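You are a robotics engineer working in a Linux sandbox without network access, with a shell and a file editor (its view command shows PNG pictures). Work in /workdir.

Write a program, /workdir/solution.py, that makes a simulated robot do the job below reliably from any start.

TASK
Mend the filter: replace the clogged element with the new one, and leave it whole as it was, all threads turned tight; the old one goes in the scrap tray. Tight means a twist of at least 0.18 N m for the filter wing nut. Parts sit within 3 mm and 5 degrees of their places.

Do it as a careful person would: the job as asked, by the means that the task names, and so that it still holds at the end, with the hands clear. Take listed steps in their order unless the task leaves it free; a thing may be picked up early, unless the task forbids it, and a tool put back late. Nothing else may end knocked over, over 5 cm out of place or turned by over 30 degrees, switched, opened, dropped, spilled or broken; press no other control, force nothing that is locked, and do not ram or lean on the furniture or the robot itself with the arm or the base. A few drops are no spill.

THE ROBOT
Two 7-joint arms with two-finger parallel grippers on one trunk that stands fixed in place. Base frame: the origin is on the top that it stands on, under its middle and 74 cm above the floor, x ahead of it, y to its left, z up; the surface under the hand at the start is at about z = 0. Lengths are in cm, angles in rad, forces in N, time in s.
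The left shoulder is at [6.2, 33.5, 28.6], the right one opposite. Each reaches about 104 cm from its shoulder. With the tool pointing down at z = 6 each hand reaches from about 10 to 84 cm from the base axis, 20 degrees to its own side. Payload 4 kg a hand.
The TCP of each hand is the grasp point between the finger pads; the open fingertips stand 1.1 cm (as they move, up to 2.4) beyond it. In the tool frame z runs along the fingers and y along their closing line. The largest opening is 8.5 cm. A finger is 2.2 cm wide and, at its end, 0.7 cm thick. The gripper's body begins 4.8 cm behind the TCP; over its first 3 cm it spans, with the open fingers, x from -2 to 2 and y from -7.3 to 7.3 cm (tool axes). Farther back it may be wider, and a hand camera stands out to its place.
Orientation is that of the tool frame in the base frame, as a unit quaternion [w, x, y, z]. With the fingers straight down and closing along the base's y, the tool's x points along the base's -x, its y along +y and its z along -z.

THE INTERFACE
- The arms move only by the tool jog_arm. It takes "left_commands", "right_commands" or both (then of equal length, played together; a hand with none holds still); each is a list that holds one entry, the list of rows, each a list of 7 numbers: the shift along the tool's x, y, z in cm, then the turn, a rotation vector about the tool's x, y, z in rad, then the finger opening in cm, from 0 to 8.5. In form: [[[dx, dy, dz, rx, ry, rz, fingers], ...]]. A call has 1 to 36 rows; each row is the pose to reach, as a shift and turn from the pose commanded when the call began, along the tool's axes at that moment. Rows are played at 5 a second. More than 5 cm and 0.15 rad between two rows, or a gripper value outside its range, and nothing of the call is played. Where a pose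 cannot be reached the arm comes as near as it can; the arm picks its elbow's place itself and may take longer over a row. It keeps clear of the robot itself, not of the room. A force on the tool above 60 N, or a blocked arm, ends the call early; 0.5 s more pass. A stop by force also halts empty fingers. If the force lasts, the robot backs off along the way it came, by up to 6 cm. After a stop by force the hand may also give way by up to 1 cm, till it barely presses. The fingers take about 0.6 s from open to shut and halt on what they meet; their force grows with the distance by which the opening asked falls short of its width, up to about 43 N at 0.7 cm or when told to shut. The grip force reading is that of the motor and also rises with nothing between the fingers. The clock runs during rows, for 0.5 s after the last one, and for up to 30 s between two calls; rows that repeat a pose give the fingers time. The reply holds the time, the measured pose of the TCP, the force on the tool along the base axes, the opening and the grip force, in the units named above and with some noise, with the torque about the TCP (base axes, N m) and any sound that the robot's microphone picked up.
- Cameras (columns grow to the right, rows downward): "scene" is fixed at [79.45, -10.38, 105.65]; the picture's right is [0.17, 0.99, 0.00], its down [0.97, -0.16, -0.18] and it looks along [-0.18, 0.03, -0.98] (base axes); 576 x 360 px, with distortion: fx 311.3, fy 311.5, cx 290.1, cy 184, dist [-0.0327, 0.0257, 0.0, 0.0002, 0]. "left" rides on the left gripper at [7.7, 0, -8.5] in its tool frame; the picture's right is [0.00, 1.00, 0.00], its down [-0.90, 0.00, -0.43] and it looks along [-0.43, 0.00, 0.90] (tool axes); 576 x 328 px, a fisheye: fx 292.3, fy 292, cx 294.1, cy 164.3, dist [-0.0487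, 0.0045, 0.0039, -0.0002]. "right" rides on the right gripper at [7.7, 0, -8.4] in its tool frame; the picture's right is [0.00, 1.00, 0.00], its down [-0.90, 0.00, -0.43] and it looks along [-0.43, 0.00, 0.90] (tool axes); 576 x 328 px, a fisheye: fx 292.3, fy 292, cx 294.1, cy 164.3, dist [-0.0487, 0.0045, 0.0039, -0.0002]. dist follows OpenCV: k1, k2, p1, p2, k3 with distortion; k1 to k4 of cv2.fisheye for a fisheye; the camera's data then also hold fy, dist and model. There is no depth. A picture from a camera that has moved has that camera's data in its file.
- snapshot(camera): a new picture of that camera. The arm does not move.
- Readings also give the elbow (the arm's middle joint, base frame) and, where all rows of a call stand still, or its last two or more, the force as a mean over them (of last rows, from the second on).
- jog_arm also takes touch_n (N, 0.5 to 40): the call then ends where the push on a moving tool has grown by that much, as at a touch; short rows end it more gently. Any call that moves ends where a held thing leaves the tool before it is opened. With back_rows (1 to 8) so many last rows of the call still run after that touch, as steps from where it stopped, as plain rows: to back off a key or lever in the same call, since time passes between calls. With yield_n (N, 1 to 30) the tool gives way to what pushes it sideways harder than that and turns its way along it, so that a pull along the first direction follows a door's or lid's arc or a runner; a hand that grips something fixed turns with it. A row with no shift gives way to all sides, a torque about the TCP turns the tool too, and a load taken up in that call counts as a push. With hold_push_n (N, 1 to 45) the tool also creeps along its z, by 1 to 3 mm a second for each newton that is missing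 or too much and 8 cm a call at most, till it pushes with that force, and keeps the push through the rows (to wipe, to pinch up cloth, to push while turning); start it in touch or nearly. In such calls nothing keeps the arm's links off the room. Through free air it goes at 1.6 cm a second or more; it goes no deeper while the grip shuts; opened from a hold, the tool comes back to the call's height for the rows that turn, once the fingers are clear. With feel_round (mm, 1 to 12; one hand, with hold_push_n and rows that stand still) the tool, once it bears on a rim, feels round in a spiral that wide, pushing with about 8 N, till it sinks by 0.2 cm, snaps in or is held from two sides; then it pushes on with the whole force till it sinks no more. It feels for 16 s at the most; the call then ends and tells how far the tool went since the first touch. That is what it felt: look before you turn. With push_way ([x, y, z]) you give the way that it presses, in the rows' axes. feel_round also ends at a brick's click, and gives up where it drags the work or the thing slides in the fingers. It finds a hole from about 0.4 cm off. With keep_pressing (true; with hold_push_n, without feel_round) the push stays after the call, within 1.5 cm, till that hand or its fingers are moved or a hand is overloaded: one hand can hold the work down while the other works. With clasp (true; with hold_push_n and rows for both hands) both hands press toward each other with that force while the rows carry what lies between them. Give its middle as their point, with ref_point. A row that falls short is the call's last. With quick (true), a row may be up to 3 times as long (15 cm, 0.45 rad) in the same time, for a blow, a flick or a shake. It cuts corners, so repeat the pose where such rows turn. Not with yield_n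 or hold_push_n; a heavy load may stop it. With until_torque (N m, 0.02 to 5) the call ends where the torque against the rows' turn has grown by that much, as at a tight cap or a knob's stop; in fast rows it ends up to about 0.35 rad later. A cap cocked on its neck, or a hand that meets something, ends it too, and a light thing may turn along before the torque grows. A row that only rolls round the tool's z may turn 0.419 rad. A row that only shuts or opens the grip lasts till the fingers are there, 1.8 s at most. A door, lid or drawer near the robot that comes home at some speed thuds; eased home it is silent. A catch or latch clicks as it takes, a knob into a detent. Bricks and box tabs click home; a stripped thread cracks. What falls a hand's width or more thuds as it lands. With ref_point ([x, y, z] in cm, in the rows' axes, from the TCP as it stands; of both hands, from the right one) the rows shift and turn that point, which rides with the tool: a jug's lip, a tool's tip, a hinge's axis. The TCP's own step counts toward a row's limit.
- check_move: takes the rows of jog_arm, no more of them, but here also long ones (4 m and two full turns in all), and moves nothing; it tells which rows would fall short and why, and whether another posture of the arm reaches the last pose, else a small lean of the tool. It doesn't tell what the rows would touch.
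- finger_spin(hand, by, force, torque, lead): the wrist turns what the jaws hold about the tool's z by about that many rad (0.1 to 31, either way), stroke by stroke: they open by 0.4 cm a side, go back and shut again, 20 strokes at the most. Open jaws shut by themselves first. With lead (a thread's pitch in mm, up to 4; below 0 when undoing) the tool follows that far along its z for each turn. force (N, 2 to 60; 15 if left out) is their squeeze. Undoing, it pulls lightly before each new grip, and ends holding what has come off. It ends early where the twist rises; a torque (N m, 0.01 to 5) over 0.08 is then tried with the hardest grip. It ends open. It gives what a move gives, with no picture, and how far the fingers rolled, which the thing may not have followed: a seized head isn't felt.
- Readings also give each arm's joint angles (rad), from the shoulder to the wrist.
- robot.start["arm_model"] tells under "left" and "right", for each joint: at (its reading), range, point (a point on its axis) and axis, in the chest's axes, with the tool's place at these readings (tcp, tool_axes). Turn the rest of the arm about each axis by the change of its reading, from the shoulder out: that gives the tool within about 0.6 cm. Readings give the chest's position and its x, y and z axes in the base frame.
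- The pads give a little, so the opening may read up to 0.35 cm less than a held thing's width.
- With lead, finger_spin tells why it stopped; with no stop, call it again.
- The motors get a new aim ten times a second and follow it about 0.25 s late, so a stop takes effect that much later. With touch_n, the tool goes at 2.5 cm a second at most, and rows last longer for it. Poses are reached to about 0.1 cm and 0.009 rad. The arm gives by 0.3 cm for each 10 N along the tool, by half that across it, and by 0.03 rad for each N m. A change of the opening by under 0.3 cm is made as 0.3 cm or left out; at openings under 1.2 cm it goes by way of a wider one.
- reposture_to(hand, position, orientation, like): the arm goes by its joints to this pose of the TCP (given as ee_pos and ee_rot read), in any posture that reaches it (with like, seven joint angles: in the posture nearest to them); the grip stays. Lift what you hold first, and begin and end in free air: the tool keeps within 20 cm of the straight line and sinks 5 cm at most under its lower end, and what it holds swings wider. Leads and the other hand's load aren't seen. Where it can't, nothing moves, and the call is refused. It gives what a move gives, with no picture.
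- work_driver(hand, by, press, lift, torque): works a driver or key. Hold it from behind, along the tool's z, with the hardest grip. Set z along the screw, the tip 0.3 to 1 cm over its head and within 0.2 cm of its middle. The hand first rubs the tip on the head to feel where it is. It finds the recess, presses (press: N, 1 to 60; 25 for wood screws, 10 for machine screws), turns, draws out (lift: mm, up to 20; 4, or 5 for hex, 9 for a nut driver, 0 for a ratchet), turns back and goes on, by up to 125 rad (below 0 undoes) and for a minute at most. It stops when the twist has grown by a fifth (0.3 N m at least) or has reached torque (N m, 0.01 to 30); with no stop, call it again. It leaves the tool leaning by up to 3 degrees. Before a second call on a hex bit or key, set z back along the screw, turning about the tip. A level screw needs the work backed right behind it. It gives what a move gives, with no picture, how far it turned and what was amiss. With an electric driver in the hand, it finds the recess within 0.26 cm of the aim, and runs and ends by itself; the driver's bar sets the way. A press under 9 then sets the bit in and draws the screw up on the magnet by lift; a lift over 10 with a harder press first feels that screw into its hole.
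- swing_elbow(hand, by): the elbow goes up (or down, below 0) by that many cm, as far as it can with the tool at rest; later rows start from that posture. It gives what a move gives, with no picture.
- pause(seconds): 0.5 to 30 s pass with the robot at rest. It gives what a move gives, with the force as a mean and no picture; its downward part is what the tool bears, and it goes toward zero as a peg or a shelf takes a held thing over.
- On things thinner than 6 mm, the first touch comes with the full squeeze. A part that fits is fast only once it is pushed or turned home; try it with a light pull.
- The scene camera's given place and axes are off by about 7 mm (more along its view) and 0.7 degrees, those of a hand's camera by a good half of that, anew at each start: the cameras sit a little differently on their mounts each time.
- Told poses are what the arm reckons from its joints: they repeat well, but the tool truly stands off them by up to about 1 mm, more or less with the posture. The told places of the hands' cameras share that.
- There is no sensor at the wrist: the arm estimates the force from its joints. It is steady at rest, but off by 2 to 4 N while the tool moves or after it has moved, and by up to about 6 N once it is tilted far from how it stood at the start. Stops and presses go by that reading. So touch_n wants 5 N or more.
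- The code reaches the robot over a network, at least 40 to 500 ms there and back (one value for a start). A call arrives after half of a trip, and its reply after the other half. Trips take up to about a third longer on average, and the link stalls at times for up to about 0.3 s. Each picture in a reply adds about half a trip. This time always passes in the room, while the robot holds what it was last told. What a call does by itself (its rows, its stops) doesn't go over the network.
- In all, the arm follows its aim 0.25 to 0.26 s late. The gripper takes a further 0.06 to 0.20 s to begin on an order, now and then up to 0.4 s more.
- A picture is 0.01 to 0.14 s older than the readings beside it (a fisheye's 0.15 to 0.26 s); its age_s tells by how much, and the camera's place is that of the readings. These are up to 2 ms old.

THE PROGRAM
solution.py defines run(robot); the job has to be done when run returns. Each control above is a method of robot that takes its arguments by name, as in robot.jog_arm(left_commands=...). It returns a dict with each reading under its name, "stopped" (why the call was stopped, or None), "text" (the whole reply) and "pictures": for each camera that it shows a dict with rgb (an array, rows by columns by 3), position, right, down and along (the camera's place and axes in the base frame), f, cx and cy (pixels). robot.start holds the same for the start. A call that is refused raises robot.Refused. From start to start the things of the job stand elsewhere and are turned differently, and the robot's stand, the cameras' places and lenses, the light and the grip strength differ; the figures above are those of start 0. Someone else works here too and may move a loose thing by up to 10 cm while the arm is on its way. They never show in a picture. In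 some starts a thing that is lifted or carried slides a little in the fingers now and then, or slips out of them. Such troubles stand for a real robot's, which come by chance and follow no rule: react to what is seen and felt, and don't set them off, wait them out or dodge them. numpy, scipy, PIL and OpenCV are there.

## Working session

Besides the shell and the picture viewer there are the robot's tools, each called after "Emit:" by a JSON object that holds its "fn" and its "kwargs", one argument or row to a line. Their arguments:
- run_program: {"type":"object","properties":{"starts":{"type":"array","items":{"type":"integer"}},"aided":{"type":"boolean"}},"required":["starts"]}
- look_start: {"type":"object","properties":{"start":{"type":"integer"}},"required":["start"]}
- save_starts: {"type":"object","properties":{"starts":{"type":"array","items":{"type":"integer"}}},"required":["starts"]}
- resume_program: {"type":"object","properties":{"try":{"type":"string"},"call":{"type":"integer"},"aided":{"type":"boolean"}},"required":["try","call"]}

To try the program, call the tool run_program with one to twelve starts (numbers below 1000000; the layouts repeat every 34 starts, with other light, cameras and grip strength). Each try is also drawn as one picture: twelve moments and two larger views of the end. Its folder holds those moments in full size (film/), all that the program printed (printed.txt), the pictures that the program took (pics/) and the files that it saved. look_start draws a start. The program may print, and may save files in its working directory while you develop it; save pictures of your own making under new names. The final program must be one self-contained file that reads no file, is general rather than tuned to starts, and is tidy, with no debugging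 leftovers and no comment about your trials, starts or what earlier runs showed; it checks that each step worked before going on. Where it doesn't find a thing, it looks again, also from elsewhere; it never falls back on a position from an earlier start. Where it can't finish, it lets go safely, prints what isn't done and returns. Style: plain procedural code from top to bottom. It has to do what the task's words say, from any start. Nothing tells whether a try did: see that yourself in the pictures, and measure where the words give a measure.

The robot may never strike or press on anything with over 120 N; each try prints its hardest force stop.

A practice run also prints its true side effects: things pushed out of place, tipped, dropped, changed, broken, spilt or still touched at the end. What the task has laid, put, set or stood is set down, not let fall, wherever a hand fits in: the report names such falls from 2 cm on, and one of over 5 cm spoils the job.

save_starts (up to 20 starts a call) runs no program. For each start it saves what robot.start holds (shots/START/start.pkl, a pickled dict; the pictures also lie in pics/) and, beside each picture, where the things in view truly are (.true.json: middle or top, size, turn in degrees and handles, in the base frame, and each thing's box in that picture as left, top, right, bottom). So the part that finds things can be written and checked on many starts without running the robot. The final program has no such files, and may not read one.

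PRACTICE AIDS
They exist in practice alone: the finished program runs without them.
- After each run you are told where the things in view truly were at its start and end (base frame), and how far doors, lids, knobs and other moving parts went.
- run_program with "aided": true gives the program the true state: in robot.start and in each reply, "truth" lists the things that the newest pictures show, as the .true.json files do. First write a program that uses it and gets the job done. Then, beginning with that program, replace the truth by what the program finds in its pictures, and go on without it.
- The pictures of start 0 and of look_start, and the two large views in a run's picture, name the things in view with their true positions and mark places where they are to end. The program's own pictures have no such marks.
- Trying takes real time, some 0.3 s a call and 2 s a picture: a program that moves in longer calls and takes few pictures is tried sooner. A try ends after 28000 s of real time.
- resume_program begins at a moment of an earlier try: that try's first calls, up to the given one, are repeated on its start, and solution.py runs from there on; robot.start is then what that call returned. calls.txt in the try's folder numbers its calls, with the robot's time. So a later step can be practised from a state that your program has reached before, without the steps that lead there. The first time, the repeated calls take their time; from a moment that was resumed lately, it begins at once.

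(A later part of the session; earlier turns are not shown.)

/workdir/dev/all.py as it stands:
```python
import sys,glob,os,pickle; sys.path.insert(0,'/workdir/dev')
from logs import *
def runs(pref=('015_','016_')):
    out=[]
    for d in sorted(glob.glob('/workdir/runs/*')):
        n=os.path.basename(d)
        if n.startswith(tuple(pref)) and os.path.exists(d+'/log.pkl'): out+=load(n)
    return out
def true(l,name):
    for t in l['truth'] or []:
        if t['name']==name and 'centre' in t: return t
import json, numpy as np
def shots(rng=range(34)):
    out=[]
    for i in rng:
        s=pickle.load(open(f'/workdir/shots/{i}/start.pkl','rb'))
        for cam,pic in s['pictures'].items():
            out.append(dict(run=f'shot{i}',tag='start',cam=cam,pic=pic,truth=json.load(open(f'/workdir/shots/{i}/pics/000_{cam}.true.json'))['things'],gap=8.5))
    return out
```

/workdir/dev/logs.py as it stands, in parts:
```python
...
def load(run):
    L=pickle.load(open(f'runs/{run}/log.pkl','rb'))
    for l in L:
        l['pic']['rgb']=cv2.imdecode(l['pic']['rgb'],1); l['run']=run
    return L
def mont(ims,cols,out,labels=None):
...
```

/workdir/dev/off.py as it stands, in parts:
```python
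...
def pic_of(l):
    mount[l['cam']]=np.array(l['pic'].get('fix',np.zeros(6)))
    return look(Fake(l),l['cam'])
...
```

Emit:
{"fn": "run_program", "kwargs": {
  "starts": [1020,1021,1022,1023,1024,1025,1026,1027,1028,1029,1030,1031]
}}

```text
start 1020: the program ran to its end; ended at 845 s after 419 calls; force stops 0; side effects: none; picture: runs/023_start1020/film.png
truly, at the start (base frame, cm): new element middle [68.3, -20.9, 4.6], turned 29.0 degrees; filter canister middle [56.5, -7.0, 10.5], turned 90.0 degrees; filter wing nut middle [56.5, -7.0, 16.6], turned 90.0 degrees; scrap tray top [48.5, 16.5, 1.9], turned 90.0 degrees; oil filter leaflet middle [22.6, -1.7, 13.3], turned 79.0 degrees; scrap tray middle [48.5, 16.5, 2.9], turned 90.0 degrees
truly, at the end (base frame, cm): filter canister middle [56.5, -7.0, 10.5], turned 74.0 degrees; filter wing nut middle [56.5, -7.0, 16.6], turned -107.0 degrees; clogged element middle [48.5, 16.6, 5.0], turned 107.0 degrees; scrap tray top [48.5, 16.5, 1.9], turned 90.0 degrees; scrap tray middle [48.5, 16.5, 2.9], turned 90.0 degrees
Trouble: the canister slipped out of the fingers.
The wing nut is tight at about 0.72 N m.

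start 1021: the program ran to its end; ended at 699 s after 382 calls; force stops 0; side effects: none; picture: runs/023_start1021/film.png
truly, at the start (base frame, cm): new element middle [72.7, 26.4, 4.6], turned 180.0 degrees; filter canister middle [47.0, 21.5, 10.5], turned -180.0 degrees; filter wing nut middle [47.0, 21.5, 16.6], turned -180.0 degrees; scrap tray top [23.5, 13.5, 1.9], turned 180.0 degrees; oil filter leaflet middle [45.1, -14.2, 13.3], turned -176.0 degrees; scrap tray middle [23.5, 13.5, 2.9], turned 180.0 degrees; oil filter base middle [47.0, 21.5, 8.9], turned 180.0 degrees; oil filter parts board middle [47.0, 18.5, 1.1], turned 180.0 degrees
truly, at the end (base frame, cm): filter canister middle [47.0, 21.5, 10.5], turned -175.0 degrees; filter wing nut middle [47.0, 21.5, 16.6], turned -86.0 degrees; clogged element middle [23.5, 14.0, 5.0], turned 148.0 degrees; scrap tray top [23.5, 13.5, 1.9], turned 180.0 degrees; oil filter base middle [47.0, 21.5, 8.9], turned 179.0 degrees; oil filter leaflet middle [45.1, -14.2, 13.3], turned -176.0 degrees; oil filter parts board middle [47.0, 18.5, 1.1], turned 180.0 degrees
Trouble: the wing nut slipped out of the fingers.
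The wing nut is tight at about 0.68 N m.

start 1022: the program ran to its end; ended at 829 s after 377 calls; force stops 0; side effects: none; picture: runs/023_start1022/film.png
truly, at the start (base frame, cm): new element middle [58.7, -22.4, 4.6], turned 100.0 degrees; filter canister middle [56.5, -7.0, 10.5], turned 90.0 degrees; filter wing nut middle [56.5, -7.0, 16.6], turned 90.0 degrees; scrap tray top [48.5, 16.5, 1.9], turned 90.0 degrees; oil filter leaflet middle [25.3, 5.2, 13.3], turned 95.0 degrees; scrap tray middle [48.5, 16.5, 2.9], turned 90.0 degrees; oil filter base middle [56.5, -7.0, 8.9], turned 90.0 degrees; oil filter parts board middle [53.5, -7.0, 1.1], turned 90.0 degrees
truly, at the end (base frame, cm): filter canister middle [56.6, -7.0, 10.5], turned 89.0 degrees; filter wing nut middle [56.5, -7.0, 16.6], turned -101.0 degrees; clogged element middle [48.6, 16.6, 5.0], turned 107.0 degrees; scrap tray top [48.5, 16.5, 1.9], turned 90.0 degrees; scrap tray middle [48.5, 16.5, 2.9], turned 90.0 degrees
The wing nut is tight at about 0.57 N m.

start 1023: the program ran to its end; ended at 1073 s after 588 calls; force stops 0; side effects: none; picture: runs/023_start1023/film.png
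truly, at the start (base frame, cm): new element middle [66.7, -14.9, 4.6], turned -123.0 degrees; filter canister middle [44.9, -0.4, 10.5], turned 135.0 degrees; filter wing nut middle [44.9, -0.4, 16.6], turned 135.0 degrees; scrap tray top [22.6, 10.6, 1.9], turned 135.0 degrees; oil filter leaflet middle [24.7, -23.6, 13.3], turned 133.0 degrees; oil filter base middle [44.9, -0.4, 8.9], turned 135.0 degrees; scrap tray middle [22.6, 10.6, 2.9], turned 135.0 degrees; oil filter parts board middle [42.8, -2.5, 1.1], turned 135.0 degrees
truly, at the end (base frame, cm): filter canister middle [45.0, -0.3, 10.5], turned 130.0 degrees; filter wing nut middle [44.9, -0.3, 16.6], turned -105.0 degrees; clogged element middle [22.3, 10.7, 5.0], turned 122.0 degrees; scrap tray top [22.6, 10.6, 1.9], turned 135.0 degrees; oil filter leaflet middle [24.7, -23.6, 13.3], turned 133.0 degrees
Trouble: the new element could not be picked up.
Trouble: the new element could not be picked up.
Trouble: the new element could not be picked up.
Trouble: the canister slipped out of the fingers.
Trouble: the canister slipped out of the fingers.
The wing nut is tight at about 0.61 N m.

start 1024: the program ran to its end; ended at 417 s after 217 calls; force stops 0; side effects: none; picture: runs/023_start1024/film.png
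truly, at the start (base frame, cm): new element middle [74.5, 23.8, 4.6], turned 145.0 degrees; filter canister middle [57.0, 26.5, 10.5], turned 180.0 degrees; filter wing nut middle [57.0, 26.5, 16.6], turned 180.0 degrees; scrap tray top [33.5, 18.5, 1.9], turned 180.0 degrees; oil filter leaflet middle [62.0, -10.1, 13.3], turned 164.0 degrees; scrap tray middle [33.5, 18.5, 2.9], turned 180.0 degrees; oil filter base middle [57.0, 26.5, 8.9], turned 180.0 degrees; oil filter parts board middle [57.0, 23.5, 1.1], turned 180.0 degrees
truly, at the end (base frame, cm): new element middle [70.8, 28.8, 4.6], turned 153.0 degrees; filter spring middle [42.8, 32.1, 2.4], turned -152.0 degrees; filter canister middle [66.2, 14.7, 6.5], turned 171.0 degrees; filter wing nut middle [57.2, 14.5, 2.7], turned -43.0 degrees; clogged element middle [57.0, 26.5, 8.6], turned -180.0 degrees; scrap tray top [33.5, 18.5, 1.9], turned 180.0 degrees; oil filter base middle [57.0, 26.5, 8.9], turned 180.0 degrees; oil filter parts board middle [57.0, 23.5, 1.1], turned 180.0 degrees; scrap tray middle [33.5, 18.5, 2.9], turned 180.0 degrees
Trouble: the scrap tray is not to be seen.
Trouble: the scrap tray is not to be seen.
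Trouble: the scrap tray is not to be seen.
Trouble: the scrap tray is not to be seen.
Trouble: the scrap tray is not to be seen.
Trouble: the scrap tray is not to be seen.
Not done: put the old element in the tray
Not done: fit the new element
Not done: refit the spring
Not done: refit the canister
Not done: start the wing nut on its thread
Not done: tighten the wing nut

start 1025: the program ran to its end; ended at 747 s after 387 calls; force stops 0; side effects: none; picture: runs/023_start1025/film.png
truly, at the start (base frame, cm): new element middle [67.3, -3.4, 4.6], turned -133.0 degrees; filter canister middle [56.5, 3.0, 10.5], turned 90.0 degrees; filter wing nut middle [56.5, 3.0, 16.6], turned 90.0 degrees; scrap tray top [48.5, 26.5, 1.9], turned 90.0 degrees; oil filter leaflet middle [20.5, -3.7, 13.3], turned 88.0 degrees; scrap tray middle [48.5, 26.5, 2.9], turned 90.0 degrees; oil filter base middle [56.5, 3.0, 8.9], turned 90.0 degrees; oil filter parts board middle [53.5, 3.0, 1.1], turned 90.0 degrees
truly, at the end (base frame, cm): filter canister middle [56.6, 3.0, 10.5], turned 90.0 degrees; filter wing nut middle [56.5, 3.0, 16.6], turned -89.0 degrees; clogged element middle [48.1, 26.5, 5.0], turned 112.0 degrees; scrap tray top [48.5, 26.5, 1.9], turned 90.0 degrees; scrap tray middle [48.5, 26.5, 2.9], turned 90.0 degrees
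Trouble: the wing nut slipped out of the fingers.
The wing nut is tight at about 0.55 N m.

start 1026: the program ran to its end; ended at 754 s after 425 calls; force stops 0; side effects: none; picture: runs/023_start1026/film.png
truly, at the start (base frame, cm): new element middle [57.6, -17.6, 4.6], turned -56.0 degrees; filter canister middle [56.5, 3.0, 10.5], turned 90.0 degrees; filter wing nut middle [56.5, 3.0, 16.6], turned 90.0 degrees; scrap tray top [48.5, 26.5, 1.9], turned 90.0 degrees; oil filter leaflet middle [25.6, 14.8, 13.3], turned 87.0 degrees; oil filter base middle [56.5, 3.0, 8.9], turned 90.0 degrees; oil filter parts board middle [53.5, 3.0, 1.1], turned 90.0 degrees; scrap tray middle [48.5, 26.5, 2.9], turned 90.0 degrees
truly, at the end (base frame, cm): filter canister middle [56.5, 3.1, 10.5], turned 89.0 degrees; filter wing nut middle [56.5, 3.0, 16.6], turned -123.0 degrees; clogged element middle [48.6, 26.5, 5.0], turned 112.0 degrees; scrap tray top [48.5, 26.5, 1.9], turned 90.0 degrees; scrap tray middle [48.5, 26.5, 2.9], turned 90.0 degrees; oil filter leaflet middle [25.6, 14.8, 13.3], turned 87.0 degrees
The wing nut is tight at about 0.56 N m.

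start 1027: the program ran to its end; ended at 722 s after 387 calls; force stops 0; side effects: none; picture: runs/023_start1027/film.png
truly, at the start (base frame, cm): new element middle [60.8, -12.0, 4.6], turned -44.0 degrees; filter canister middle [48.4, 3.2, 10.5], turned 135.0 degrees; filter wing nut middle [48.4, 3.2, 16.6], turned 135.0 degrees; scrap tray top [26.2, 14.1, 1.9], turned 135.0 degrees; oil filter leaflet middle [27.2, -26.2, 13.3], turned 132.0 degrees; oil filter base middle [48.4, 3.2, 8.9], turned 135.0 degrees; scrap tray middle [26.2, 14.1, 2.9], turned 135.0 degrees; oil filter parts board middle [46.3, 1.1, 1.1], turned 135.0 degrees
truly, at the end (base frame, cm): filter canister middle [48.5, 3.2, 10.5], turned 134.0 degrees; filter wing nut middle [48.4, 3.2, 16.6], turned -95.0 degrees; clogged element middle [25.9, 14.2, 5.0], turned 127.0 degrees; scrap tray top [26.2, 14.1, 1.9], turned 135.0 degrees; oil filter leaflet middle [27.2, -26.2, 13.3], turned 132.0 degrees
The wing nut is tight at about 0.55 N m.

start 1028: the program ran to its end; ended at 696 s after 383 calls; force stops 0; side effects: none; picture: runs/023_start1028/film.png
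truly, at the start (base frame, cm): new element middle [57.3, 10.6, 4.6], turned 49.0 degrees; filter canister middle [44.9, 6.7, 10.5], turned 135.0 degrees; filter wing nut middle [44.9, 6.7, 16.6], turned 135.0 degrees; scrap tray top [22.6, 17.7, 1.9], turned 135.0 degrees; oil filter leaflet middle [23.4, -20.2, 13.3], turned 122.0 degrees; scrap tray middle [22.6, 17.7, 2.9], turned 135.0 degrees; oil filter base middle [44.9, 6.7, 8.9], turned 135.0 degrees; oil filter parts board middle [42.8, 4.6, 1.1], turned 135.0 degrees
truly, at the end (base frame, cm): filter canister middle [45.0, 6.8, 10.5], turned 134.0 degrees; filter wing nut middle [44.9, 6.7, 16.6], turned -103.0 degrees; clogged element middle [23.9, 16.2, 5.0], turned 125.0 degrees; scrap tray top [22.6, 17.7, 1.9], turned 135.0 degrees; oil filter leaflet middle [23.4, -20.2, 13.3], turned 122.0 degrees
Trouble: the spring slipped out of the fingers.
The wing nut is tight at about 0.76 N m.

start 1029: the program ran to its end; ended at 738 s after 389 calls; force stops 0; side effects: none; picture: runs/023_start1029/film.png
truly, at the start (base frame, cm): new element middle [55.2, -21.3, 4.6], turned 151.0 degrees; filter canister middle [56.5, -7.0, 10.5], turned 90.0 degrees; filter wing nut middle [56.5, -7.0, 16.6], turned 90.0 degrees; scrap tray top [48.5, 16.5, 1.9], turned 90.0 degrees; oil filter leaflet middle [21.8, 3.6, 13.3], turned 83.0 degrees; scrap tray middle [48.5, 16.5, 2.9], turned 90.0 degrees
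truly, at the end (base frame, cm): filter canister middle [56.4, -7.0, 10.5], turned 90.0 degrees; filter wing nut middle [56.5, -6.9, 16.6], turned -97.0 degrees; clogged element middle [48.6, 16.6, 5.0], turned 107.0 degrees; scrap tray top [48.5, 16.5, 1.9], turned 90.0 degrees; scrap tray middle [48.5, 16.5, 2.9], turned 90.0 degrees
Trouble: the scrap tray is not to be seen.
Trouble: the scrap tray is not to be seen.
The wing nut is tight at about 0.51 N m.

start 1030: the program ran to its end; ended at 956 s after 428 calls; force stops 0; side effects: none; picture: runs/023_start1030/film.png
truly, at the start (base frame, cm): new element middle [62.4, -16.1, 4.6], turned 109.0 degrees; filter canister middle [52.0, -0.4, 10.5], turned 135.0 degrees; filter wing nut middle [52.0, -0.4, 16.6], turned 135.0 degrees; scrap tray top [29.7, 10.6, 1.9], turned 135.0 degrees; oil filter leaflet middle [32.7, -31.3, 13.3], turned 143.0 degrees; scrap tray middle [29.7, 10.6, 2.9], turned 135.0 degrees; oil filter base middle [52.0, -0.4, 8.9], turned 135.0 degrees
truly, at the end (base frame, cm): filter canister middle [52.0, -0.3, 10.5], turned 121.0 degrees; filter wing nut middle [52.0, -0.3, 16.6], turned -94.0 degrees; clogged element middle [29.4, 10.7, 5.0], turned 128.0 degrees; scrap tray top [29.7, 10.6, 1.9], turned 135.0 degrees; oil filter leaflet middle [32.7, -31.3, 13.3], turned 143.0 degrees
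Trouble: the new element slipped out of the fingers.
The wing nut is tight at about 0.60 N m.

start 1031: the program ran to its end; ended at 699 s after 369 calls; force stops 0; side effects: none; picture: runs/023_start1031/film.png
truly, at the start (base frame, cm): new element middle [67.9, -5.3, 4.6], turned 24.0 degrees; filter canister middle [56.5, 3.0, 10.5], turned 90.0 degrees; filter wing nut middle [56.5, 3.0, 16.6], turned 90.0 degrees; scrap tray top [48.5, 26.5, 1.9], turned 90.0 degrees; oil filter leaflet middle [22.8, -5.0, 13.3], turned 97.0 degrees; scrap tray middle [48.5, 26.5, 2.9], turned 90.0 degrees; oil filter base middle [56.5, 3.0, 8.9], turned 90.0 degrees; oil filter parts board middle [53.5, 3.0, 1.1], turned 90.0 degrees
truly, at the end (base frame, cm): filter canister middle [56.6, 3.0, 10.5], turned 81.0 degrees; filter wing nut middle [56.5, 3.0, 16.6], turned -95.0 degrees; clogged element middle [48.5, 26.5, 5.0], turned 112.0 degrees; scrap tray top [48.5, 26.5, 1.9], turned 90.0 degrees; scrap tray middle [48.5, 26.5, 2.9], turned 90.0 degrees
The wing nut is tight at about 0.57 N m.
```

```bash
cd /workdir; cat dev/logs.py; cat dev/show.sh; grep -n "find_tray\|PRINT\|lay_out" runs/023_start1024/out.txt | cut -c1-260 | head -40; echo; grep -n "find_tray\|PRINT\|lay_out" runs/023_start1029/out.txt | cut -c1-200 | head -40
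```

```text
import pickle,cv2,numpy as np
def load(run):
    L=pickle.load(open(f'runs/{run}/log.pkl','rb'))
    for l in L:
        l['pic']['rgb']=cv2.imdecode(l['pic']['rgb'],1); l['run']=run
    return L
def mont(ims,cols,out,labels=None):
    h=max(i.shape[0] for i in ims);w=max(i.shape[1] for i in ims)
    W=np.zeros((h*((len(ims)+cols-1)//cols),w*cols,3),np.uint8)
    for k,i in enumerate(ims):
        i=np.ascontiguousarray(i if i.ndim==3 else np.dstack([i]*3)).astype(np.uint8)
        if labels: cv2.putText(i,str(labels[k]),(2,11),0,0.38,(0,255,255),1)
        W[h*(k//cols):h*(k//cols)+i.shape[0],w*(k%cols):w*(k%cols)+i.shape[1]]=i
    cv2.imwrite(out,W[...,::-1])
#!/bin/bash
# show.sh RUN FROM TO
awk -v a=$2 -v b=$3 '{t=$1+0} t>=a && t<=b' runs/$1/out.txt | grep -v "face_centre\|free_spot" | sed 's/ edges=[-0-9.]*//g; s/level=[0-9.]* //; s/ part=.*exact=False//; s/the force on the tool changed.*far along as[^)]*)/touch)/; s/set_aside\///; s/take_exactly\///' | cut -c1-${4:-230} | uniq
2:  16.8 lay_out {stud=(57.08 26.74) board=((57.08 23.74) ((-1.00 -0.02) (0.02 -1.00))) tray=((33.08 18.24) ((1.00 0.00) (-0.00 1.00)))} -> True
30:  39.7 PRINT Done: find the filter
54:  87.1 PRINT Done: bring the new element within reach
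87: 227.2 PRINT Done: undo the wing nut
106: 246.8 PRINT Done: set the wing nut aside
131: 277.9 PRINT Done: set the canister aside
165: 311.9 PRINT Done: set the spring aside
166: 317.4   pic 18 left scrap/find_tray/look_down (33.00 17.94 25.95) q (0.74 -0.15 0.21 2.21 0.05 0.79 -0.04)
167: 321.1   pic 19 left scrap/find_tray/look_down (45.02 22.16 26.01) q (0.59 0.08 0.36 1.99 -0.06 0.78 0.08)
168: 321.1 PRINT Trouble: the scrap tray is not to be seen.
170: 334.9   pic 20 left scrap/find_tray/look_down (33.03 17.96 25.96) q (0.74 -0.15 0.21 2.20 0.04 0.79 -0.04)
171: 338.6   pic 21 left scrap/find_tray/look_down (44.95 22.18 25.97) q (0.60 0.08 0.36 1.99 -0.05 0.77 0.07)
172: 338.6 PRINT Trouble: the scrap tray is not to be seen.
174: 352.6   pic 22 left scrap/find_tray/look_down (33.00 17.93 26.02) q (0.73 -0.15 0.21 2.21 0.04 0.79 -0.02)
175: 356.3   pic 23 left scrap/find_tray/look_down (44.95 22.21 26.05) q (0.59 0.08 0.35 1.99 -0.06 0.78 0.09)
176: 356.3 PRINT Trouble: the scrap tray is not to be seen.
178: 370.2   pic 24 left scrap/find_tray/look_down (33.05 17.93 26.06) q (0.71 -0.15 0.18 2.20 0.04 0.79 -0.03)
179: 373.9   pic 25 left scrap/find_tray/look_down (45.02 22.23 26.03) q (0.56 0.08 0.33 1.98 -0.06 0.78 0.09)
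180: 373.9 PRINT Trouble: the scrap tray is not to be seen.
182: 387.7   pic 26 left scrap/find_tray/look_down (32.97 17.94 25.96) q (0.67 -0.15 0.15 2.20 0.03 0.79 -0.01)
183: 391.4   pic 27 left scrap/find_tray/look_down (44.98 22.23 25.95) q (0.53 0.08 0.30 1.99 -0.06 0.77 0.08)
184: 391.4 PRINT Trouble: the scrap tray is not to be seen.
186: 405.4   pic 28 left scrap/find_tray/look_down (33.06 17.92 25.94) q (0.65 -0.15 0.13 2.21 0.03 0.78 -0.02)
187: 409.1   pic 29 left scrap/find_tray/look_down (45.03 22.23 26.03) q (0.52 0.08 0.28 1.98 -0.06 0.78 0.08)
188: 409.1 PRINT Trouble: the scrap tray is not to be seen.
189: 409.1 PRINT Not done: put the old element in the tray
190: 409.1 PRINT Not done: fit the new element
191: 409.1 PRINT Not done: refit the spring
192: 409.1 PRINT Not done: refit the canister
193: 409.1 PRINT Not done: start the wing nut on its thread
194: 409.1 PRINT Not done: tighten the wing nut

2:  18.5 lay_out {stud=(56.68 -6.70) board=((53.68 -6.70) ((-0.00 1.00) (-1.00 -0.00))) tray=((48.18 16.80) ((-0.00 1.00) (-1.00 -0.00)))} -> True
44:  73.7 PRINT Done: find the filter
63: 109.5 PRINT Done: bring the new element within reach
96: 252.3 PRINT Done: undo the wing nut
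115: 270.4 PRINT Done: set the wing nut aside
140: 300.7 PRINT Done: set the canister aside
179: 335.6 PRINT Done: set the spring aside
180: 342.5   pic 23 left scrap/find_tray/look_down (48.06 16.62 25.99) q (1.13 0.25 0.95 1.88 -0.34 0.84 0.35)
181: 345.8   pic 24 left scrap/find_tray/look_down (52.27 4.83 26.05) q (1.09 0.46 0.82 1.59 -0.47 0.96 0.41)
182: 345.8 PRINT Trouble: the scrap tray is not to be seen.
185: 364.3   pic 25 left scrap/find_tray/look_down (48.02 16.54 26.01) q (0.14 0.20 -0.28 1.85 0.09 0.80 -0.07)
186: 367.7   pic 26 left scrap/find_tray/look_down (52.24 4.81 26.09) q (0.32 0.41 -0.32 1.56 0.18 0.89 -0.13)
187: 367.7 PRINT Trouble: the scrap tray is not to be seen.
189: 382.7   pic 27 left scrap/find_tray/look_down (48.09 16.56 25.94) q (0.11 0.21 -0.31 1.84 0.10 0.80 -0.08)
199: 420.4   pic 29 left scrap/find_tray/look_down (48.53 16.53 25.98) q (0.12 0.22 -0.29 1.83 0.10 0.81 -0.08)
200: 420.4 PRINT Done: put the old element in the tray
220: 455.2 PRINT Done: fit the new element
231: 485.5 PRINT Done: refit the spring
249: 517.2 PRINT Done: refit the canister
277: 568.5 PRINT Done: start the wing nut on its thread
305: 722.7 PRINT The wing nut is tight at about 0.51 N m.
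306: 722.7 PRINT Done: tighten the wing nut
```

```bash
cd /workdir && grep -v "face_centre\|fingers" runs/023_start1023/out.txt | cut -c1-250 | sed -n 14,80p
```

```text
  64.4   pic 11 left survey/calibrate (44.93 -0.29 20.99) q (0.63 0.56 -0.13 1.42 0.07 1.16 -1.52)
  68.1   pic 12 left survey/calibrate (44.89 -0.33 21.01) q (0.41 0.61 -0.51 1.40 0.31 1.20 -0.21)
  71.9   pic 13 left survey/calibrate (44.84 -0.33 20.97) q (0.23 0.72 -0.88 1.40 0.56 1.28 1.10)
  73.6   pic 14 left survey/calibrate (44.90 -0.33 27.01) q (0.24 0.67 -0.90 1.27 0.51 1.43 1.15)
  73.6 calibrate (left) -> (44.87 -0.33)
  73.6 spot (pic new element (44.87 -0.33) 45) -> {xy=(66.28 -14.90) floor=1.50 heading=0.00 tilt=0 score=0.58 edges=0.39}
  73.6 PRINT Done: find the filter
  73.6 plan_grip (new element {xy=(66.28 -14.90) floor=1.50 heading=0.00 tilt=0 score=0.58 edges=0.39}) -> {cost=0.35 hand=right tcp=(66.28 -14.90 7.80) level=12.80 yaw=3.44 lean=0 gap=7.80 width=5.25 down=0 rest=0 part=new element exact=False}
  91.5   pic 15 right bring_near/set_aside/take/locate/close_look (66.22 -14.90 12.78) q (0.18 0.93 -0.25 0.99 0.21 1.24 -0.11)
  91.5 spot (pic new element (66.28 -14.90) 4.68) -> {xy=(66.54 -14.87) floor=1.50 heading=0.00 tilt=0 score=0.92 edges=0.62}
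  91.5 plan_grip (new element {xy=(66.54 -14.87) floor=1.50 heading=0.00 tilt=0 score=0.92 edges=0.62}) -> {cost=0.36 hand=right tcp=(66.54 -14.87 7.80) level=12.80 yaw=3.44 lean=0 gap=7.80 width=5.25 down=0 rest=0 part=new element exact=False}
  98.7 descend (right (66.54 -14.87 7.80)) -> -0.03
 102.3 grip (new element {xy=(66.54 -14.87) floor=1.50 heading=0.00 tilt=0 score=0.92 edges=0.62}) -> True
 102.3   pic 16 scene bring_near/set_aside/refresh (43.95 45.95 35.12) q (-0.54 0.23 -0.28 1.46 0.07 1.46 -0.05)
 102.3 free_spot ({cost=0.36 hand=right tcp=(66.54 -14.87 7.80) level=12.80 yaw=3.44 lean=0 gap=7.80 width=5.25 down=0 rest=0 part=new element exact=False}) -> ((38.73 14.67) 4.11)
 114.7   !! jog_arm right (stopped in row 14 (right hand): the force on the tool changed by as much as was asked; the commanded pose now lies on the row's line, as far along as ) (38.75 14.65 7.80) F (2.00 0.80 -0.30) q (0.77 0.90 -0.38 1.29 0.35 1.0
 118.2 descend (right (38.73 14.67 7.80) 1) -> -0.00
 122.1 PRINT Done: bring the new element within reach
 141.4   pic 17 left undo_nut/grip_nut (44.83 -0.35 21.93) q (0.35 0.64 -0.63 1.38 0.38 1.25 -0.29)
 147.8 descend (left (44.87 -0.33 18.10)) -> -0.01
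 229.8   !! jog_arm left (stopped in row 6 (left hand): the force on the tool changed by as much as was asked; the commanded pose now lies on the row's line, as far along as th) (44.81 -0.38 18.57) F (-2.20 -1.60 1.20) q (1.32 0.80 1.15 1.49 -0.74 1.
 232.5 nut_comes_off () -> False
 242.1   !! jog_arm left (stopped in row 6 (left hand): the force on the tool changed by as much as was asked; the commanded pose now lies on the row's line, as far along as th) (44.84 -0.36 18.68) F (-0.50 3.20 0.70) q (1.31 0.80 1.15 1.48 -0.74 1.3
 244.8 nut_comes_off () -> False
 254.6   !! jog_arm left (stopped in row 6 (left hand): the force on the tool changed by as much as was asked; the commanded pose now lies on the row's line, as far along as th) (44.80 -0.38 18.74) F (-2.80 0.70 0.50) q (1.31 0.80 1.15 1.48 -0.74 1.3
 257.4 nut_comes_off () -> False
 269.5 nut_comes_off () -> True
 269.5 PRINT Done: undo the wing nut
 269.5   pic 18 scene set_aside/refresh (44.88 -0.30 19.43) q (1.31 0.79 1.15 1.47 -0.73 1.35 -0.97)
 269.5 spot (pic new element (38.73 14.67) 13) -> {xy=(38.79 14.61) floor=1.50 heading=0.00 tilt=0 score=0.72 edges=0.48}
 269.5 free_spot ({hand=left tcp=(44.87 -0.33 18.70) yaw=4.00 lean=0 gap=5.60 width=1.70 down=0 rest=0 part=wing nut exact=False}) -> ((36.47 -8.65) 2.20)
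 281.2   !! jog_arm left (stopped in row 14 (left hand): the force on the tool changed by as much as was asked; the commanded pose now lies on the row's line, as far along as t) (36.44 -8.67 4.02) F (-1.00 0.00 2.60) q (1.29 0.86 0.60 1.61 -0.59 0.86
 284.6 descend (left (36.47 -8.65 4.05) 1) -> -0.03
 289.2 PRINT Done: set the wing nut aside
 289.2 plan_grip (canister {xy=(44.87 -0.33) floor=5.50 heading=0 tilt=0}) -> {cost=-0.38 hand=left tcp=(44.87 -0.33 16.60) level=21.20 yaw=2.43 lean=0 gap=6 width=2.90 down=0 rest=0 part=canister exact=False}
 292.2   pic 19 left set_aside/take/locate/close_look (44.88 -0.21 21.17) q (1.14 0.63 0.76 1.43 -0.45 1.25 0.38)
 292.2 plan_grip (canister {xy=(44.87 -0.33) floor=5.50 heading=0.00 tilt=0}) -> {cost=-0.38 hand=left tcp=(44.87 -0.33 16.60) level=21.20 yaw=2.43 lean=0 gap=6 width=2.90 down=0 rest=0 part=canister exact=False}
 298.3 descend (left (44.87 -0.33 16.60)) -> 0.07
 301.5 grip (canister {xy=(44.87 -0.33) floor=5.50 heading=0.00 tilt=0}) -> True
 301.5   pic 20 scene set_aside/refresh (44.87 -0.35 19.14) q (1.15 0.65 0.75 1.47 -0.46 1.20 0.38)
 301.5 spot (pic new element (38.73 14.67) 13) -> {xy=(38.80 14.60) floor=1.50 heading=0.00 tilt=0 score=0.71 edges=0.47}
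 301.5 free_spot ({cost=-0.38 hand=left tcp=(44.87 -0.33 16.60) level=21.20 yaw=2.43 lean=0 gap=6 width=2.90 down=0 rest=0 part=canister exact=True}) -> ((30.14 -2.25) 2.17)
 311.6   !! jog_arm left (stopped in row 14 (left hand): the force on the tool changed by as much as was asked; the commanded pose now lies on the row's line, as far along as t) (30.10 -2.34 12.57) F (0.50 -1.60 -2.00) q (1.42 0.56 0.66 1.86 -0.44 0.
 315.0 descend (left (30.14 -2.25 12.60) 1) -> -0.03
 318.4 PRINT Done: set the canister aside
 318.4 plan_grip (spring {xy=(44.87 -0.33) floor=11.70 heading=0 tilt=0}) -> {cost=-0.38 hand=left tcp=(44.87 -0.33 14.25) level=21.20 yaw=2.43 lean=0 gap=5 width=2.40 down=0 rest=0 part=spring exact=False}
 321.8   pic 21 left set_aside/take/locate/close_look (44.89 -0.31 21.16) q (1.15 0.64 0.76 1.43 -0.44 1.25 0.38)
 321.8 plan_grip (spring {xy=(44.87 -0.33) floor=11.70 heading=0.00 tilt=0}) -> {cost=-0.38 hand=left tcp=(44.87 -0.33 14.25) level=21.20 yaw=2.43 lean=0 gap=5 width=2.40 down=0 rest=0 part=spring exact=False}
 328.9 descend (left (44.87 -0.33 14.25)) -> 0.02
 332.1 grip (spring {xy=(44.87 -0.33) floor=11.70 heading=0.00 tilt=0}) -> True
 332.1   pic 22 scene set_aside/refresh (44.83 -0.36 16.77) q (1.14 0.68 0.73 1.50 -0.48 1.15 0.40)
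 332.1 spot (pic canister (30.14 -2.25) 13) -> {xy=(29.07 -20.84) floor=0.00 heading=2.01 tilt=1.57 score=0.24 edges=0.23}
 332.1 spot (pic new element (38.73 14.67) 13) -> {xy=(38.80 14.60) floor=1.50 heading=0.00 tilt=0 score=0.71 edges=0.47}
 332.1 free_spot ({cost=-0.38 hand=left tcp=(44.87 -0.33 14.25) level=21.20 yaw=2.43 lean=0 gap=5 width=2.40 down=0 rest=0 part=spring exact=True}) -> ((42.79 -15.05) 2.22)
 344.0   !! jog_arm left (stopped in row 14 (left hand): the force on the tool changed by as much as was asked; the commanded pose now lies on the row's line, as far along as t) (42.83 -15.03 4.05) F (-1.30 -0.80 2.40) q (1.19 1.02 0.59 1.22 -0.57 1.
 347.4 descend (left (42.79 -15.05 3.90) 1) -> 0.15
 352.0 PRINT Done: set the spring aside
 358.6   pic 23 left scrap/find_tray/look_down (22.63 9.68 25.92) q (1.68 -0.27 0.56 2.26 0.26 0.83 -0.30)
 358.6 plan_grip (old element {xy=(44.87 -0.33) floor=5.50 heading=0 tilt=0}) -> {cost=-0.38 hand=left tcp=(44.87 -0.33 11.80) level=21.20 yaw=2.43 lean=0 gap=7.80 width=5.25 down=0 rest=0 part=old element exact=False}
 363.6   pic 24 left scrap/take_exactly/take/locate/close_look (44.84 -0.32 21.22) q (1.18 0.65 0.83 1.44 -0.49 1.27 0.41)
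 363.6 plan_grip (old element {xy=(44.87 -0.33) floor=5.50 heading=0.00 tilt=0}) -> {cost=-0.38 hand=left tcp=(44.87 -0.33 11.80) level=21.20 yaw=2.43 lean=0 gap=7.80 width=5.25 down=0 rest=0 part=old element exact=False}
 371.7 descend (left (44.87 -0.33 11.80)) -> -0.01
 375.4 grip (old element {xy=(44.87 -0.33) floor=5.50 heading=0.00 tilt=0}) -> True
 385.1   !! jog_arm left (stopped in row 12 (left hand): the force on the tool changed by as much as was asked; the commanded pose now lies on the row's line, as far along as t) (22.30 10.67 8.24) F (-0.60 -1.10 3.00) q (1.44 0.41 0.64 2.38 -0.52 0.4
 388.2 descend (left (22.37 10.67 8.20) 1) -> 0.04
 396.1   pic 25 left scrap/find_tray/look_down (22.99 9.90 26.02) q (1.74 -0.29 0.62 2.26 0.29 0.84 -0.34)
 396.1 PRINT Done: put the old element in the tray
```

```bash
cd /workdir && dev/show.sh 023_start1023 396 800 210 | grep -v fingers | head -70; cat > /tmp/m.py <<'EOF'
import sys; sys.path.insert(0,'dev')
from off import *
from logs import *
ims=[];labs=[]
for run,ks in (('023_start1024',(18,19)),('023_start1029',(23,27))):
    L=load(run)
    for k in ks:
        p=pic_of(L[k]); ims+= [p['rgb'], p['red']*255, p['orange']*255]; labs+=[run+' %d'%k,'red','orange']
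mont(ims,3,'/tmp/m.png',labs)
EOF
python3 /tmp/m.py
```

```text
 396.1   pic 25 left scrap/find_tray/look_down (22.99 9.90 26.02) q (1.74 -0.29 0.62 2.26 0.29 0.84 -0.34)
 396.1 PRINT Done: put the old element in the tray
 396.1 plan_grip (new element {xy=(38.73 14.67) floor=1.50 heading=0.67 tilt=0}) -> {cost=-0.56 hand=left tcp=(38.73 14.67 7.80) yaw=2.62 lean=0 gap=7.80 width=5.25 down=0 rest=0}
 401.3   pic 26 left refit/take/locate/close_look (38.71 14.70 12.78) q (1.18 0.54 0.94 2.03 -0.58 0.86 0.62)
 401.3 spot (pic new element (38.73 14.67) 4.68) -> {xy=(38.87 14.70) floor=1.50 heading=0.00 tilt=0 score=0.25}
 406.9   pic 27 left refit/take/search/look_down (38.71 14.64 26.02) q (1.68 -0.02 1.18 2.08 0.02 0.77 0.01)
 406.9 spot (pic new element (38.73 14.67) 16) -> {xy=(38.87 14.77) floor=1.50 heading=0.00 tilt=0 score=0.51}
 406.9 plan_grip (new element {xy=(38.87 14.77) floor=1.50 heading=0.00 tilt=0 score=0.51}) -> {cost=-0.57 hand=left tcp=(38.87 14.77 7.80) yaw=2.62 lean=0 gap=7.80 width=5.25 down=0 rest=0}
 412.9   pic 28 left refit/take/locate/close_look (38.92 14.91 12.82) q (1.15 0.53 0.92 2.03 -0.56 0.86 0.60)
 412.9 spot (pic new element (38.87 14.77) 4.68) -> {xy=(38.89 14.74) floor=1.50 heading=0.00 tilt=0 score=0.27}
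 418.6   pic 29 left refit/take/search/look_down (38.88 14.81 26.03) q (1.65 -0.02 1.16 2.08 0.01 0.77 0.03)
 418.6 spot (pic new element (38.87 14.77) 16) -> {xy=(38.87 14.80) floor=1.50 heading=0.00 tilt=0 score=0.49}
 418.6 plan_grip (new element {xy=(38.87 14.80) floor=1.50 heading=0.00 tilt=0 score=0.49}) -> {cost=-0.57 hand=left tcp=(38.87 14.80 7.80) yaw=2.62 lean=0 gap=7.80 width=5.25 down=0 rest=0}
 423.7   pic 30 left refit/take/locate/close_look (38.87 14.86 12.79) q (1.15 0.52 0.91 2.03 -0.55 0.85 0.59)
 423.7 spot (pic new element (38.87 14.80) 4.68) -> {xy=(38.86 14.72) floor=1.50 heading=0.00 tilt=0 score=0.26}
 429.5   pic 31 left refit/take/search/look_down (38.89 14.80 26.01) q (1.62 -0.02 1.13 2.08 0.01 0.76 0.02)
 429.5 spot (pic new element (38.87 14.80) 16) -> {xy=(38.91 14.80) floor=1.50 heading=0.00 tilt=0 score=0.44}
 429.5 plan_grip (new element {xy=(38.91 14.80) floor=1.50 heading=0.00 tilt=0 score=0.44}) -> {cost=-0.57 hand=left tcp=(38.91 14.80 7.80) yaw=2.63 lean=0 gap=7.80 width=5.25 down=0 rest=0}
 434.5   pic 32 left refit/take/locate/close_look (38.85 14.82 12.83) q (1.14 0.52 0.89 2.03 -0.54 0.85 0.58)
 434.5 spot (pic new element (38.91 14.80) 4.68) -> {xy=(38.88 14.72) floor=1.50 heading=0.00 tilt=0 score=0.26}
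 440.8   pic 33 left refit/take/search/look_down (38.93 14.73 25.93) q (1.60 -0.00 1.12 2.08 -0.01 0.77 0.04)
 440.8 spot (pic new element (38.91 14.80) 16) -> {xy=(38.89 14.80) floor=1.50 heading=0.00 tilt=0 score=0.31}
 440.8 plan_grip (new element {xy=(38.89 14.80) floor=1.50 heading=0.00 tilt=0 score=0.31}) -> {cost=-0.57 hand=left tcp=(38.89 14.80 7.80) yaw=2.62 lean=0 gap=7.80 width=5.25 down=0 rest=0}
 447.4   pic 34 left refit/take/locate/close_look (38.89 14.76 12.83) q (1.15 0.52 0.90 2.03 -0.55 0.85 0.59)
 447.4 spot (pic new element (38.89 14.80) 4.68) -> {xy=(38.88 14.72) floor=1.50 heading=0.00 tilt=0 score=0.27}
 450.3   pic 35 left refit/take/search/look_down (38.85 14.78 26.02) q (1.66 -0.01 1.17 2.08 0.00 0.77 0.04)
 450.3 spot (pic new element (38.89 14.80) 16) -> {xy=(38.87 14.80) floor=1.50 heading=0.00 tilt=0 score=0.26}
 454.4   pic 36 left refit/take/search/look_down (45.81 17.45 25.93) q (1.32 0.23 1.16 1.94 -0.36 0.84 0.38)
 454.4 spot (pic new element (45.82 17.46) 16) -> {xy=(38.87 14.82) floor=1.50 heading=0.00 tilt=0 score=0.40}
 454.4 plan_grip (new element {xy=(38.87 14.82) floor=1.50 heading=0.00 tilt=0 score=0.40}) -> {cost=-0.57 hand=left tcp=(38.87 14.82 7.80) yaw=2.62 lean=0 gap=7.80 width=5.25 down=0 rest=0}
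 459.7   pic 37 left refit/take/locate/close_look (38.84 14.89 12.78) q (1.16 0.53 0.92 2.03 -0.56 0.85 0.60)
 459.7 spot (pic new element (38.87 14.82) 4.68) -> {xy=(38.89 14.71) floor=1.50 heading=0.00 tilt=0 score=0.27}
 465.3   pic 38 left refit/take/search/look_down (38.85 14.80 26.03) q (1.65 -0.02 1.16 2.08 0.02 0.77 0.02)
 465.3 spot (pic new element (38.87 14.82) 16) -> {xy=(38.88 14.80) floor=1.50 heading=0.00 tilt=0 score=0.21}
 469.1   pic 39 left refit/take/search/look_down (45.86 17.42 25.98) q (1.32 0.23 1.16 1.94 -0.36 0.84 0.39)
 469.1 spot (pic new element (45.82 17.46) 16) -> {xy=(38.86 14.81) floor=1.50 heading=0.00 tilt=0 score=0.35}
 469.1 plan_grip (new element {xy=(38.86 14.81) floor=1.50 heading=0.00 tilt=0 score=0.35}) -> {cost=-0.57 hand=left tcp=(38.86 14.81 7.80) yaw=2.62 lean=0 gap=7.80 width=5.25 down=0 rest=0}
 474.3   pic 40 left refit/take/locate/close_look (38.88 14.85 12.79) q (1.16 0.53 0.92 2.03 -0.56 0.85 0.60)
 474.3 spot (pic new element (38.86 14.81) 4.68) -> {xy=(38.89 14.71) floor=1.50 heading=0.00 tilt=0 score=0.27}
 474.3 PRINT Trouble: the new element could not be picked up.
 485.8   !! reposture_to left () (44.02 46.03 34.98) F (-1.40 -0.90 -0.30) q (-0.32 0.21 0.02 1.48 -0.01 1.45 0.02)
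 495.6   pic 41 left refit/take/search/look_down (38.72 14.81 25.86) q (0.12 0.04 -0.39 2.04 0.02 0.77 0.00)
 495.6 spot (pic new element (38.86 14.81) 16) -> {xy=(38.87 14.78) floor=1.50 heading=0.00 tilt=0 score=0.60}
 495.6 plan_grip (new element {xy=(38.87 14.78) floor=1.50 heading=0.00 tilt=0 score=0.60}) -> {cost=-0.57 hand=left tcp=(38.87 14.78 7.80) yaw=2.62 lean=0 gap=7.80 width=5.25 down=0 rest=0}
 499.2   pic 42 left refit/take/locate/close_look (38.80 14.81 12.70) q (0.26 0.43 -0.33 2.00 0.21 0.74 -0.19)
 499.2 spot (pic new element (38.87 14.78) 4.68) -> {xy=(38.87 14.71) floor=1.50 heading=0.00 tilt=0 score=0.26}
 504.9   pic 43 left refit/take/search/look_down (38.83 14.80 26.00) q (0.13 0.03 -0.38 2.04 0.01 0.77 0.01)
 504.9 spot (pic new element (38.87 14.78) 16) -> {xy=(38.86 14.79) floor=1.50 heading=0.00 tilt=0 score=0.48}
 504.9 plan_grip (new element {xy=(38.86 14.79) floor=1.50 heading=0.00 tilt=0 score=0.48}) -> {cost=-0.57 hand=left tcp=(38.86 14.79 7.80) yaw=2.62 lean=0 gap=7.80 width=5.25 down=0 rest=0}
 510.1   pic 44 left refit/take/locate/close_look (38.81 14.82 12.78) q (0.23 0.44 -0.36 2.00 0.22 0.74 -0.21)
 510.1 spot (pic new element (38.86 14.79) 4.68) -> {xy=(38.88 14.72) floor=1.50 heading=0.00 tilt=0 score=0.26}
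 515.7   pic 45 left refit/take/search/look_down (38.90 14.81 25.97) q (0.10 0.04 -0.41 2.04 0.01 0.77 0.01)
 515.7 spot (pic new element (38.86 14.79) 16) -> {xy=(38.91 14.79) floor=1.50 heading=0.00 tilt=0 score=0.44}
 515.7 plan_grip (new element {xy=(38.91 14.79) floor=1.50 heading=0.00 tilt=0 score=0.44}) -> {cost=-0.57 hand=left tcp=(38.91 14.79 7.80) yaw=2.62 lean=0 gap=7.80 width=5.25 down=0 rest=0}
 520.9   pic 46 left refit/take/locate/close_look (38.88 14.76 12.75) q (0.24 0.44 -0.35 2.00 0.22 0.74 -0.21)
 520.9 spot (pic new element (38.91 14.79) 4.68) -> {xy=(38.88 14.71) floor=1.50 heading=0.00 tilt=0 score=0.26}
 526.5   pic 47 left refit/take/search/look_down (38.88 14.80 25.99) q (0.11 0.04 -0.40 2.04 0.01 0.77 0.01)
 526.5 spot (pic new element (38.91 14.79) 16) -> {xy=(38.90 14.80) floor=1.50 heading=0.00 tilt=0 score=0.43}
 526.5 plan_grip (new element {xy=(38.90 14.80) floor=1.50 heading=0.00 tilt=0 score=0.43}) -> {cost=-0.57 hand=left tcp=(38.90 14.80 7.80) yaw=2.63 lean=0 gap=7.80 width=5.25 down=0 rest=0}
 530.1   pic 48 left refit/take/locate/close_look (38.95 14.75 12.79) q (0.23 0.44 -0.37 2.00 0.23 0.74 -0.22)
 530.1 spot (pic new element (38.90 14.80) 4.68) -> {xy=(38.86 14.73) floor=1.50 heading=0.00 tilt=0 score=0.25}
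 533.0   pic 49 left refit/take/search/look_down (38.86 14.82 26.06) q (0.07 0.03 -0.43 2.04 0.02 0.77 0.00)
 533.0 spot (pic new element (38.90 14.80) 16) -> {xy=(38.87 14.78) floor=1.50 heading=0.00 tilt=0 score=0.30}
 533.0 plan_grip (new element {xy=(38.87 14.78) floor=1.50 heading=0.00 tilt=0 score=0.30}) -> {cost=-0.57 hand=left tcp=(38.87 14.78 7.80) yaw=2.62 lean=0 gap=7.80 width=5.25 down=0 rest=0}
 537.9   pic 50 left refit/take/locate/close_look (38.90 14.82 12.74) q (0.23 0.44 -0.37 2.00 0.23 0.75 -0.22)
 537.9 spot (pic new element (38.87 14.78) 4.68) -> {xy=(38.88 14.72) floor=1.50 heading=0.00 tilt=0 score=0.26}
 543.5   pic 51 left refit/take/search/look_down (38.84 14.84 25.99) q (0.09 0.03 -0.42 2.04 0.01 0.77 0.01)
 543.5 spot (pic new element (38.87 14.78) 16) -> {xy=(38.88 14.79) floor=1.50 heading=0.00 tilt=0 score=0.26}
 547.4   pic 52 left refit/take/search/look_down (45.83 17.46 26.01) q (0.06 0.15 -0.35 1.91 0.09 0.78 -0.07)
 547.4 spot (pic new element (45.82 17.46) 16) -> {xy=(38.87 14.79) floor=1.50 heading=0.00 tilt=0 score=0.40}
```

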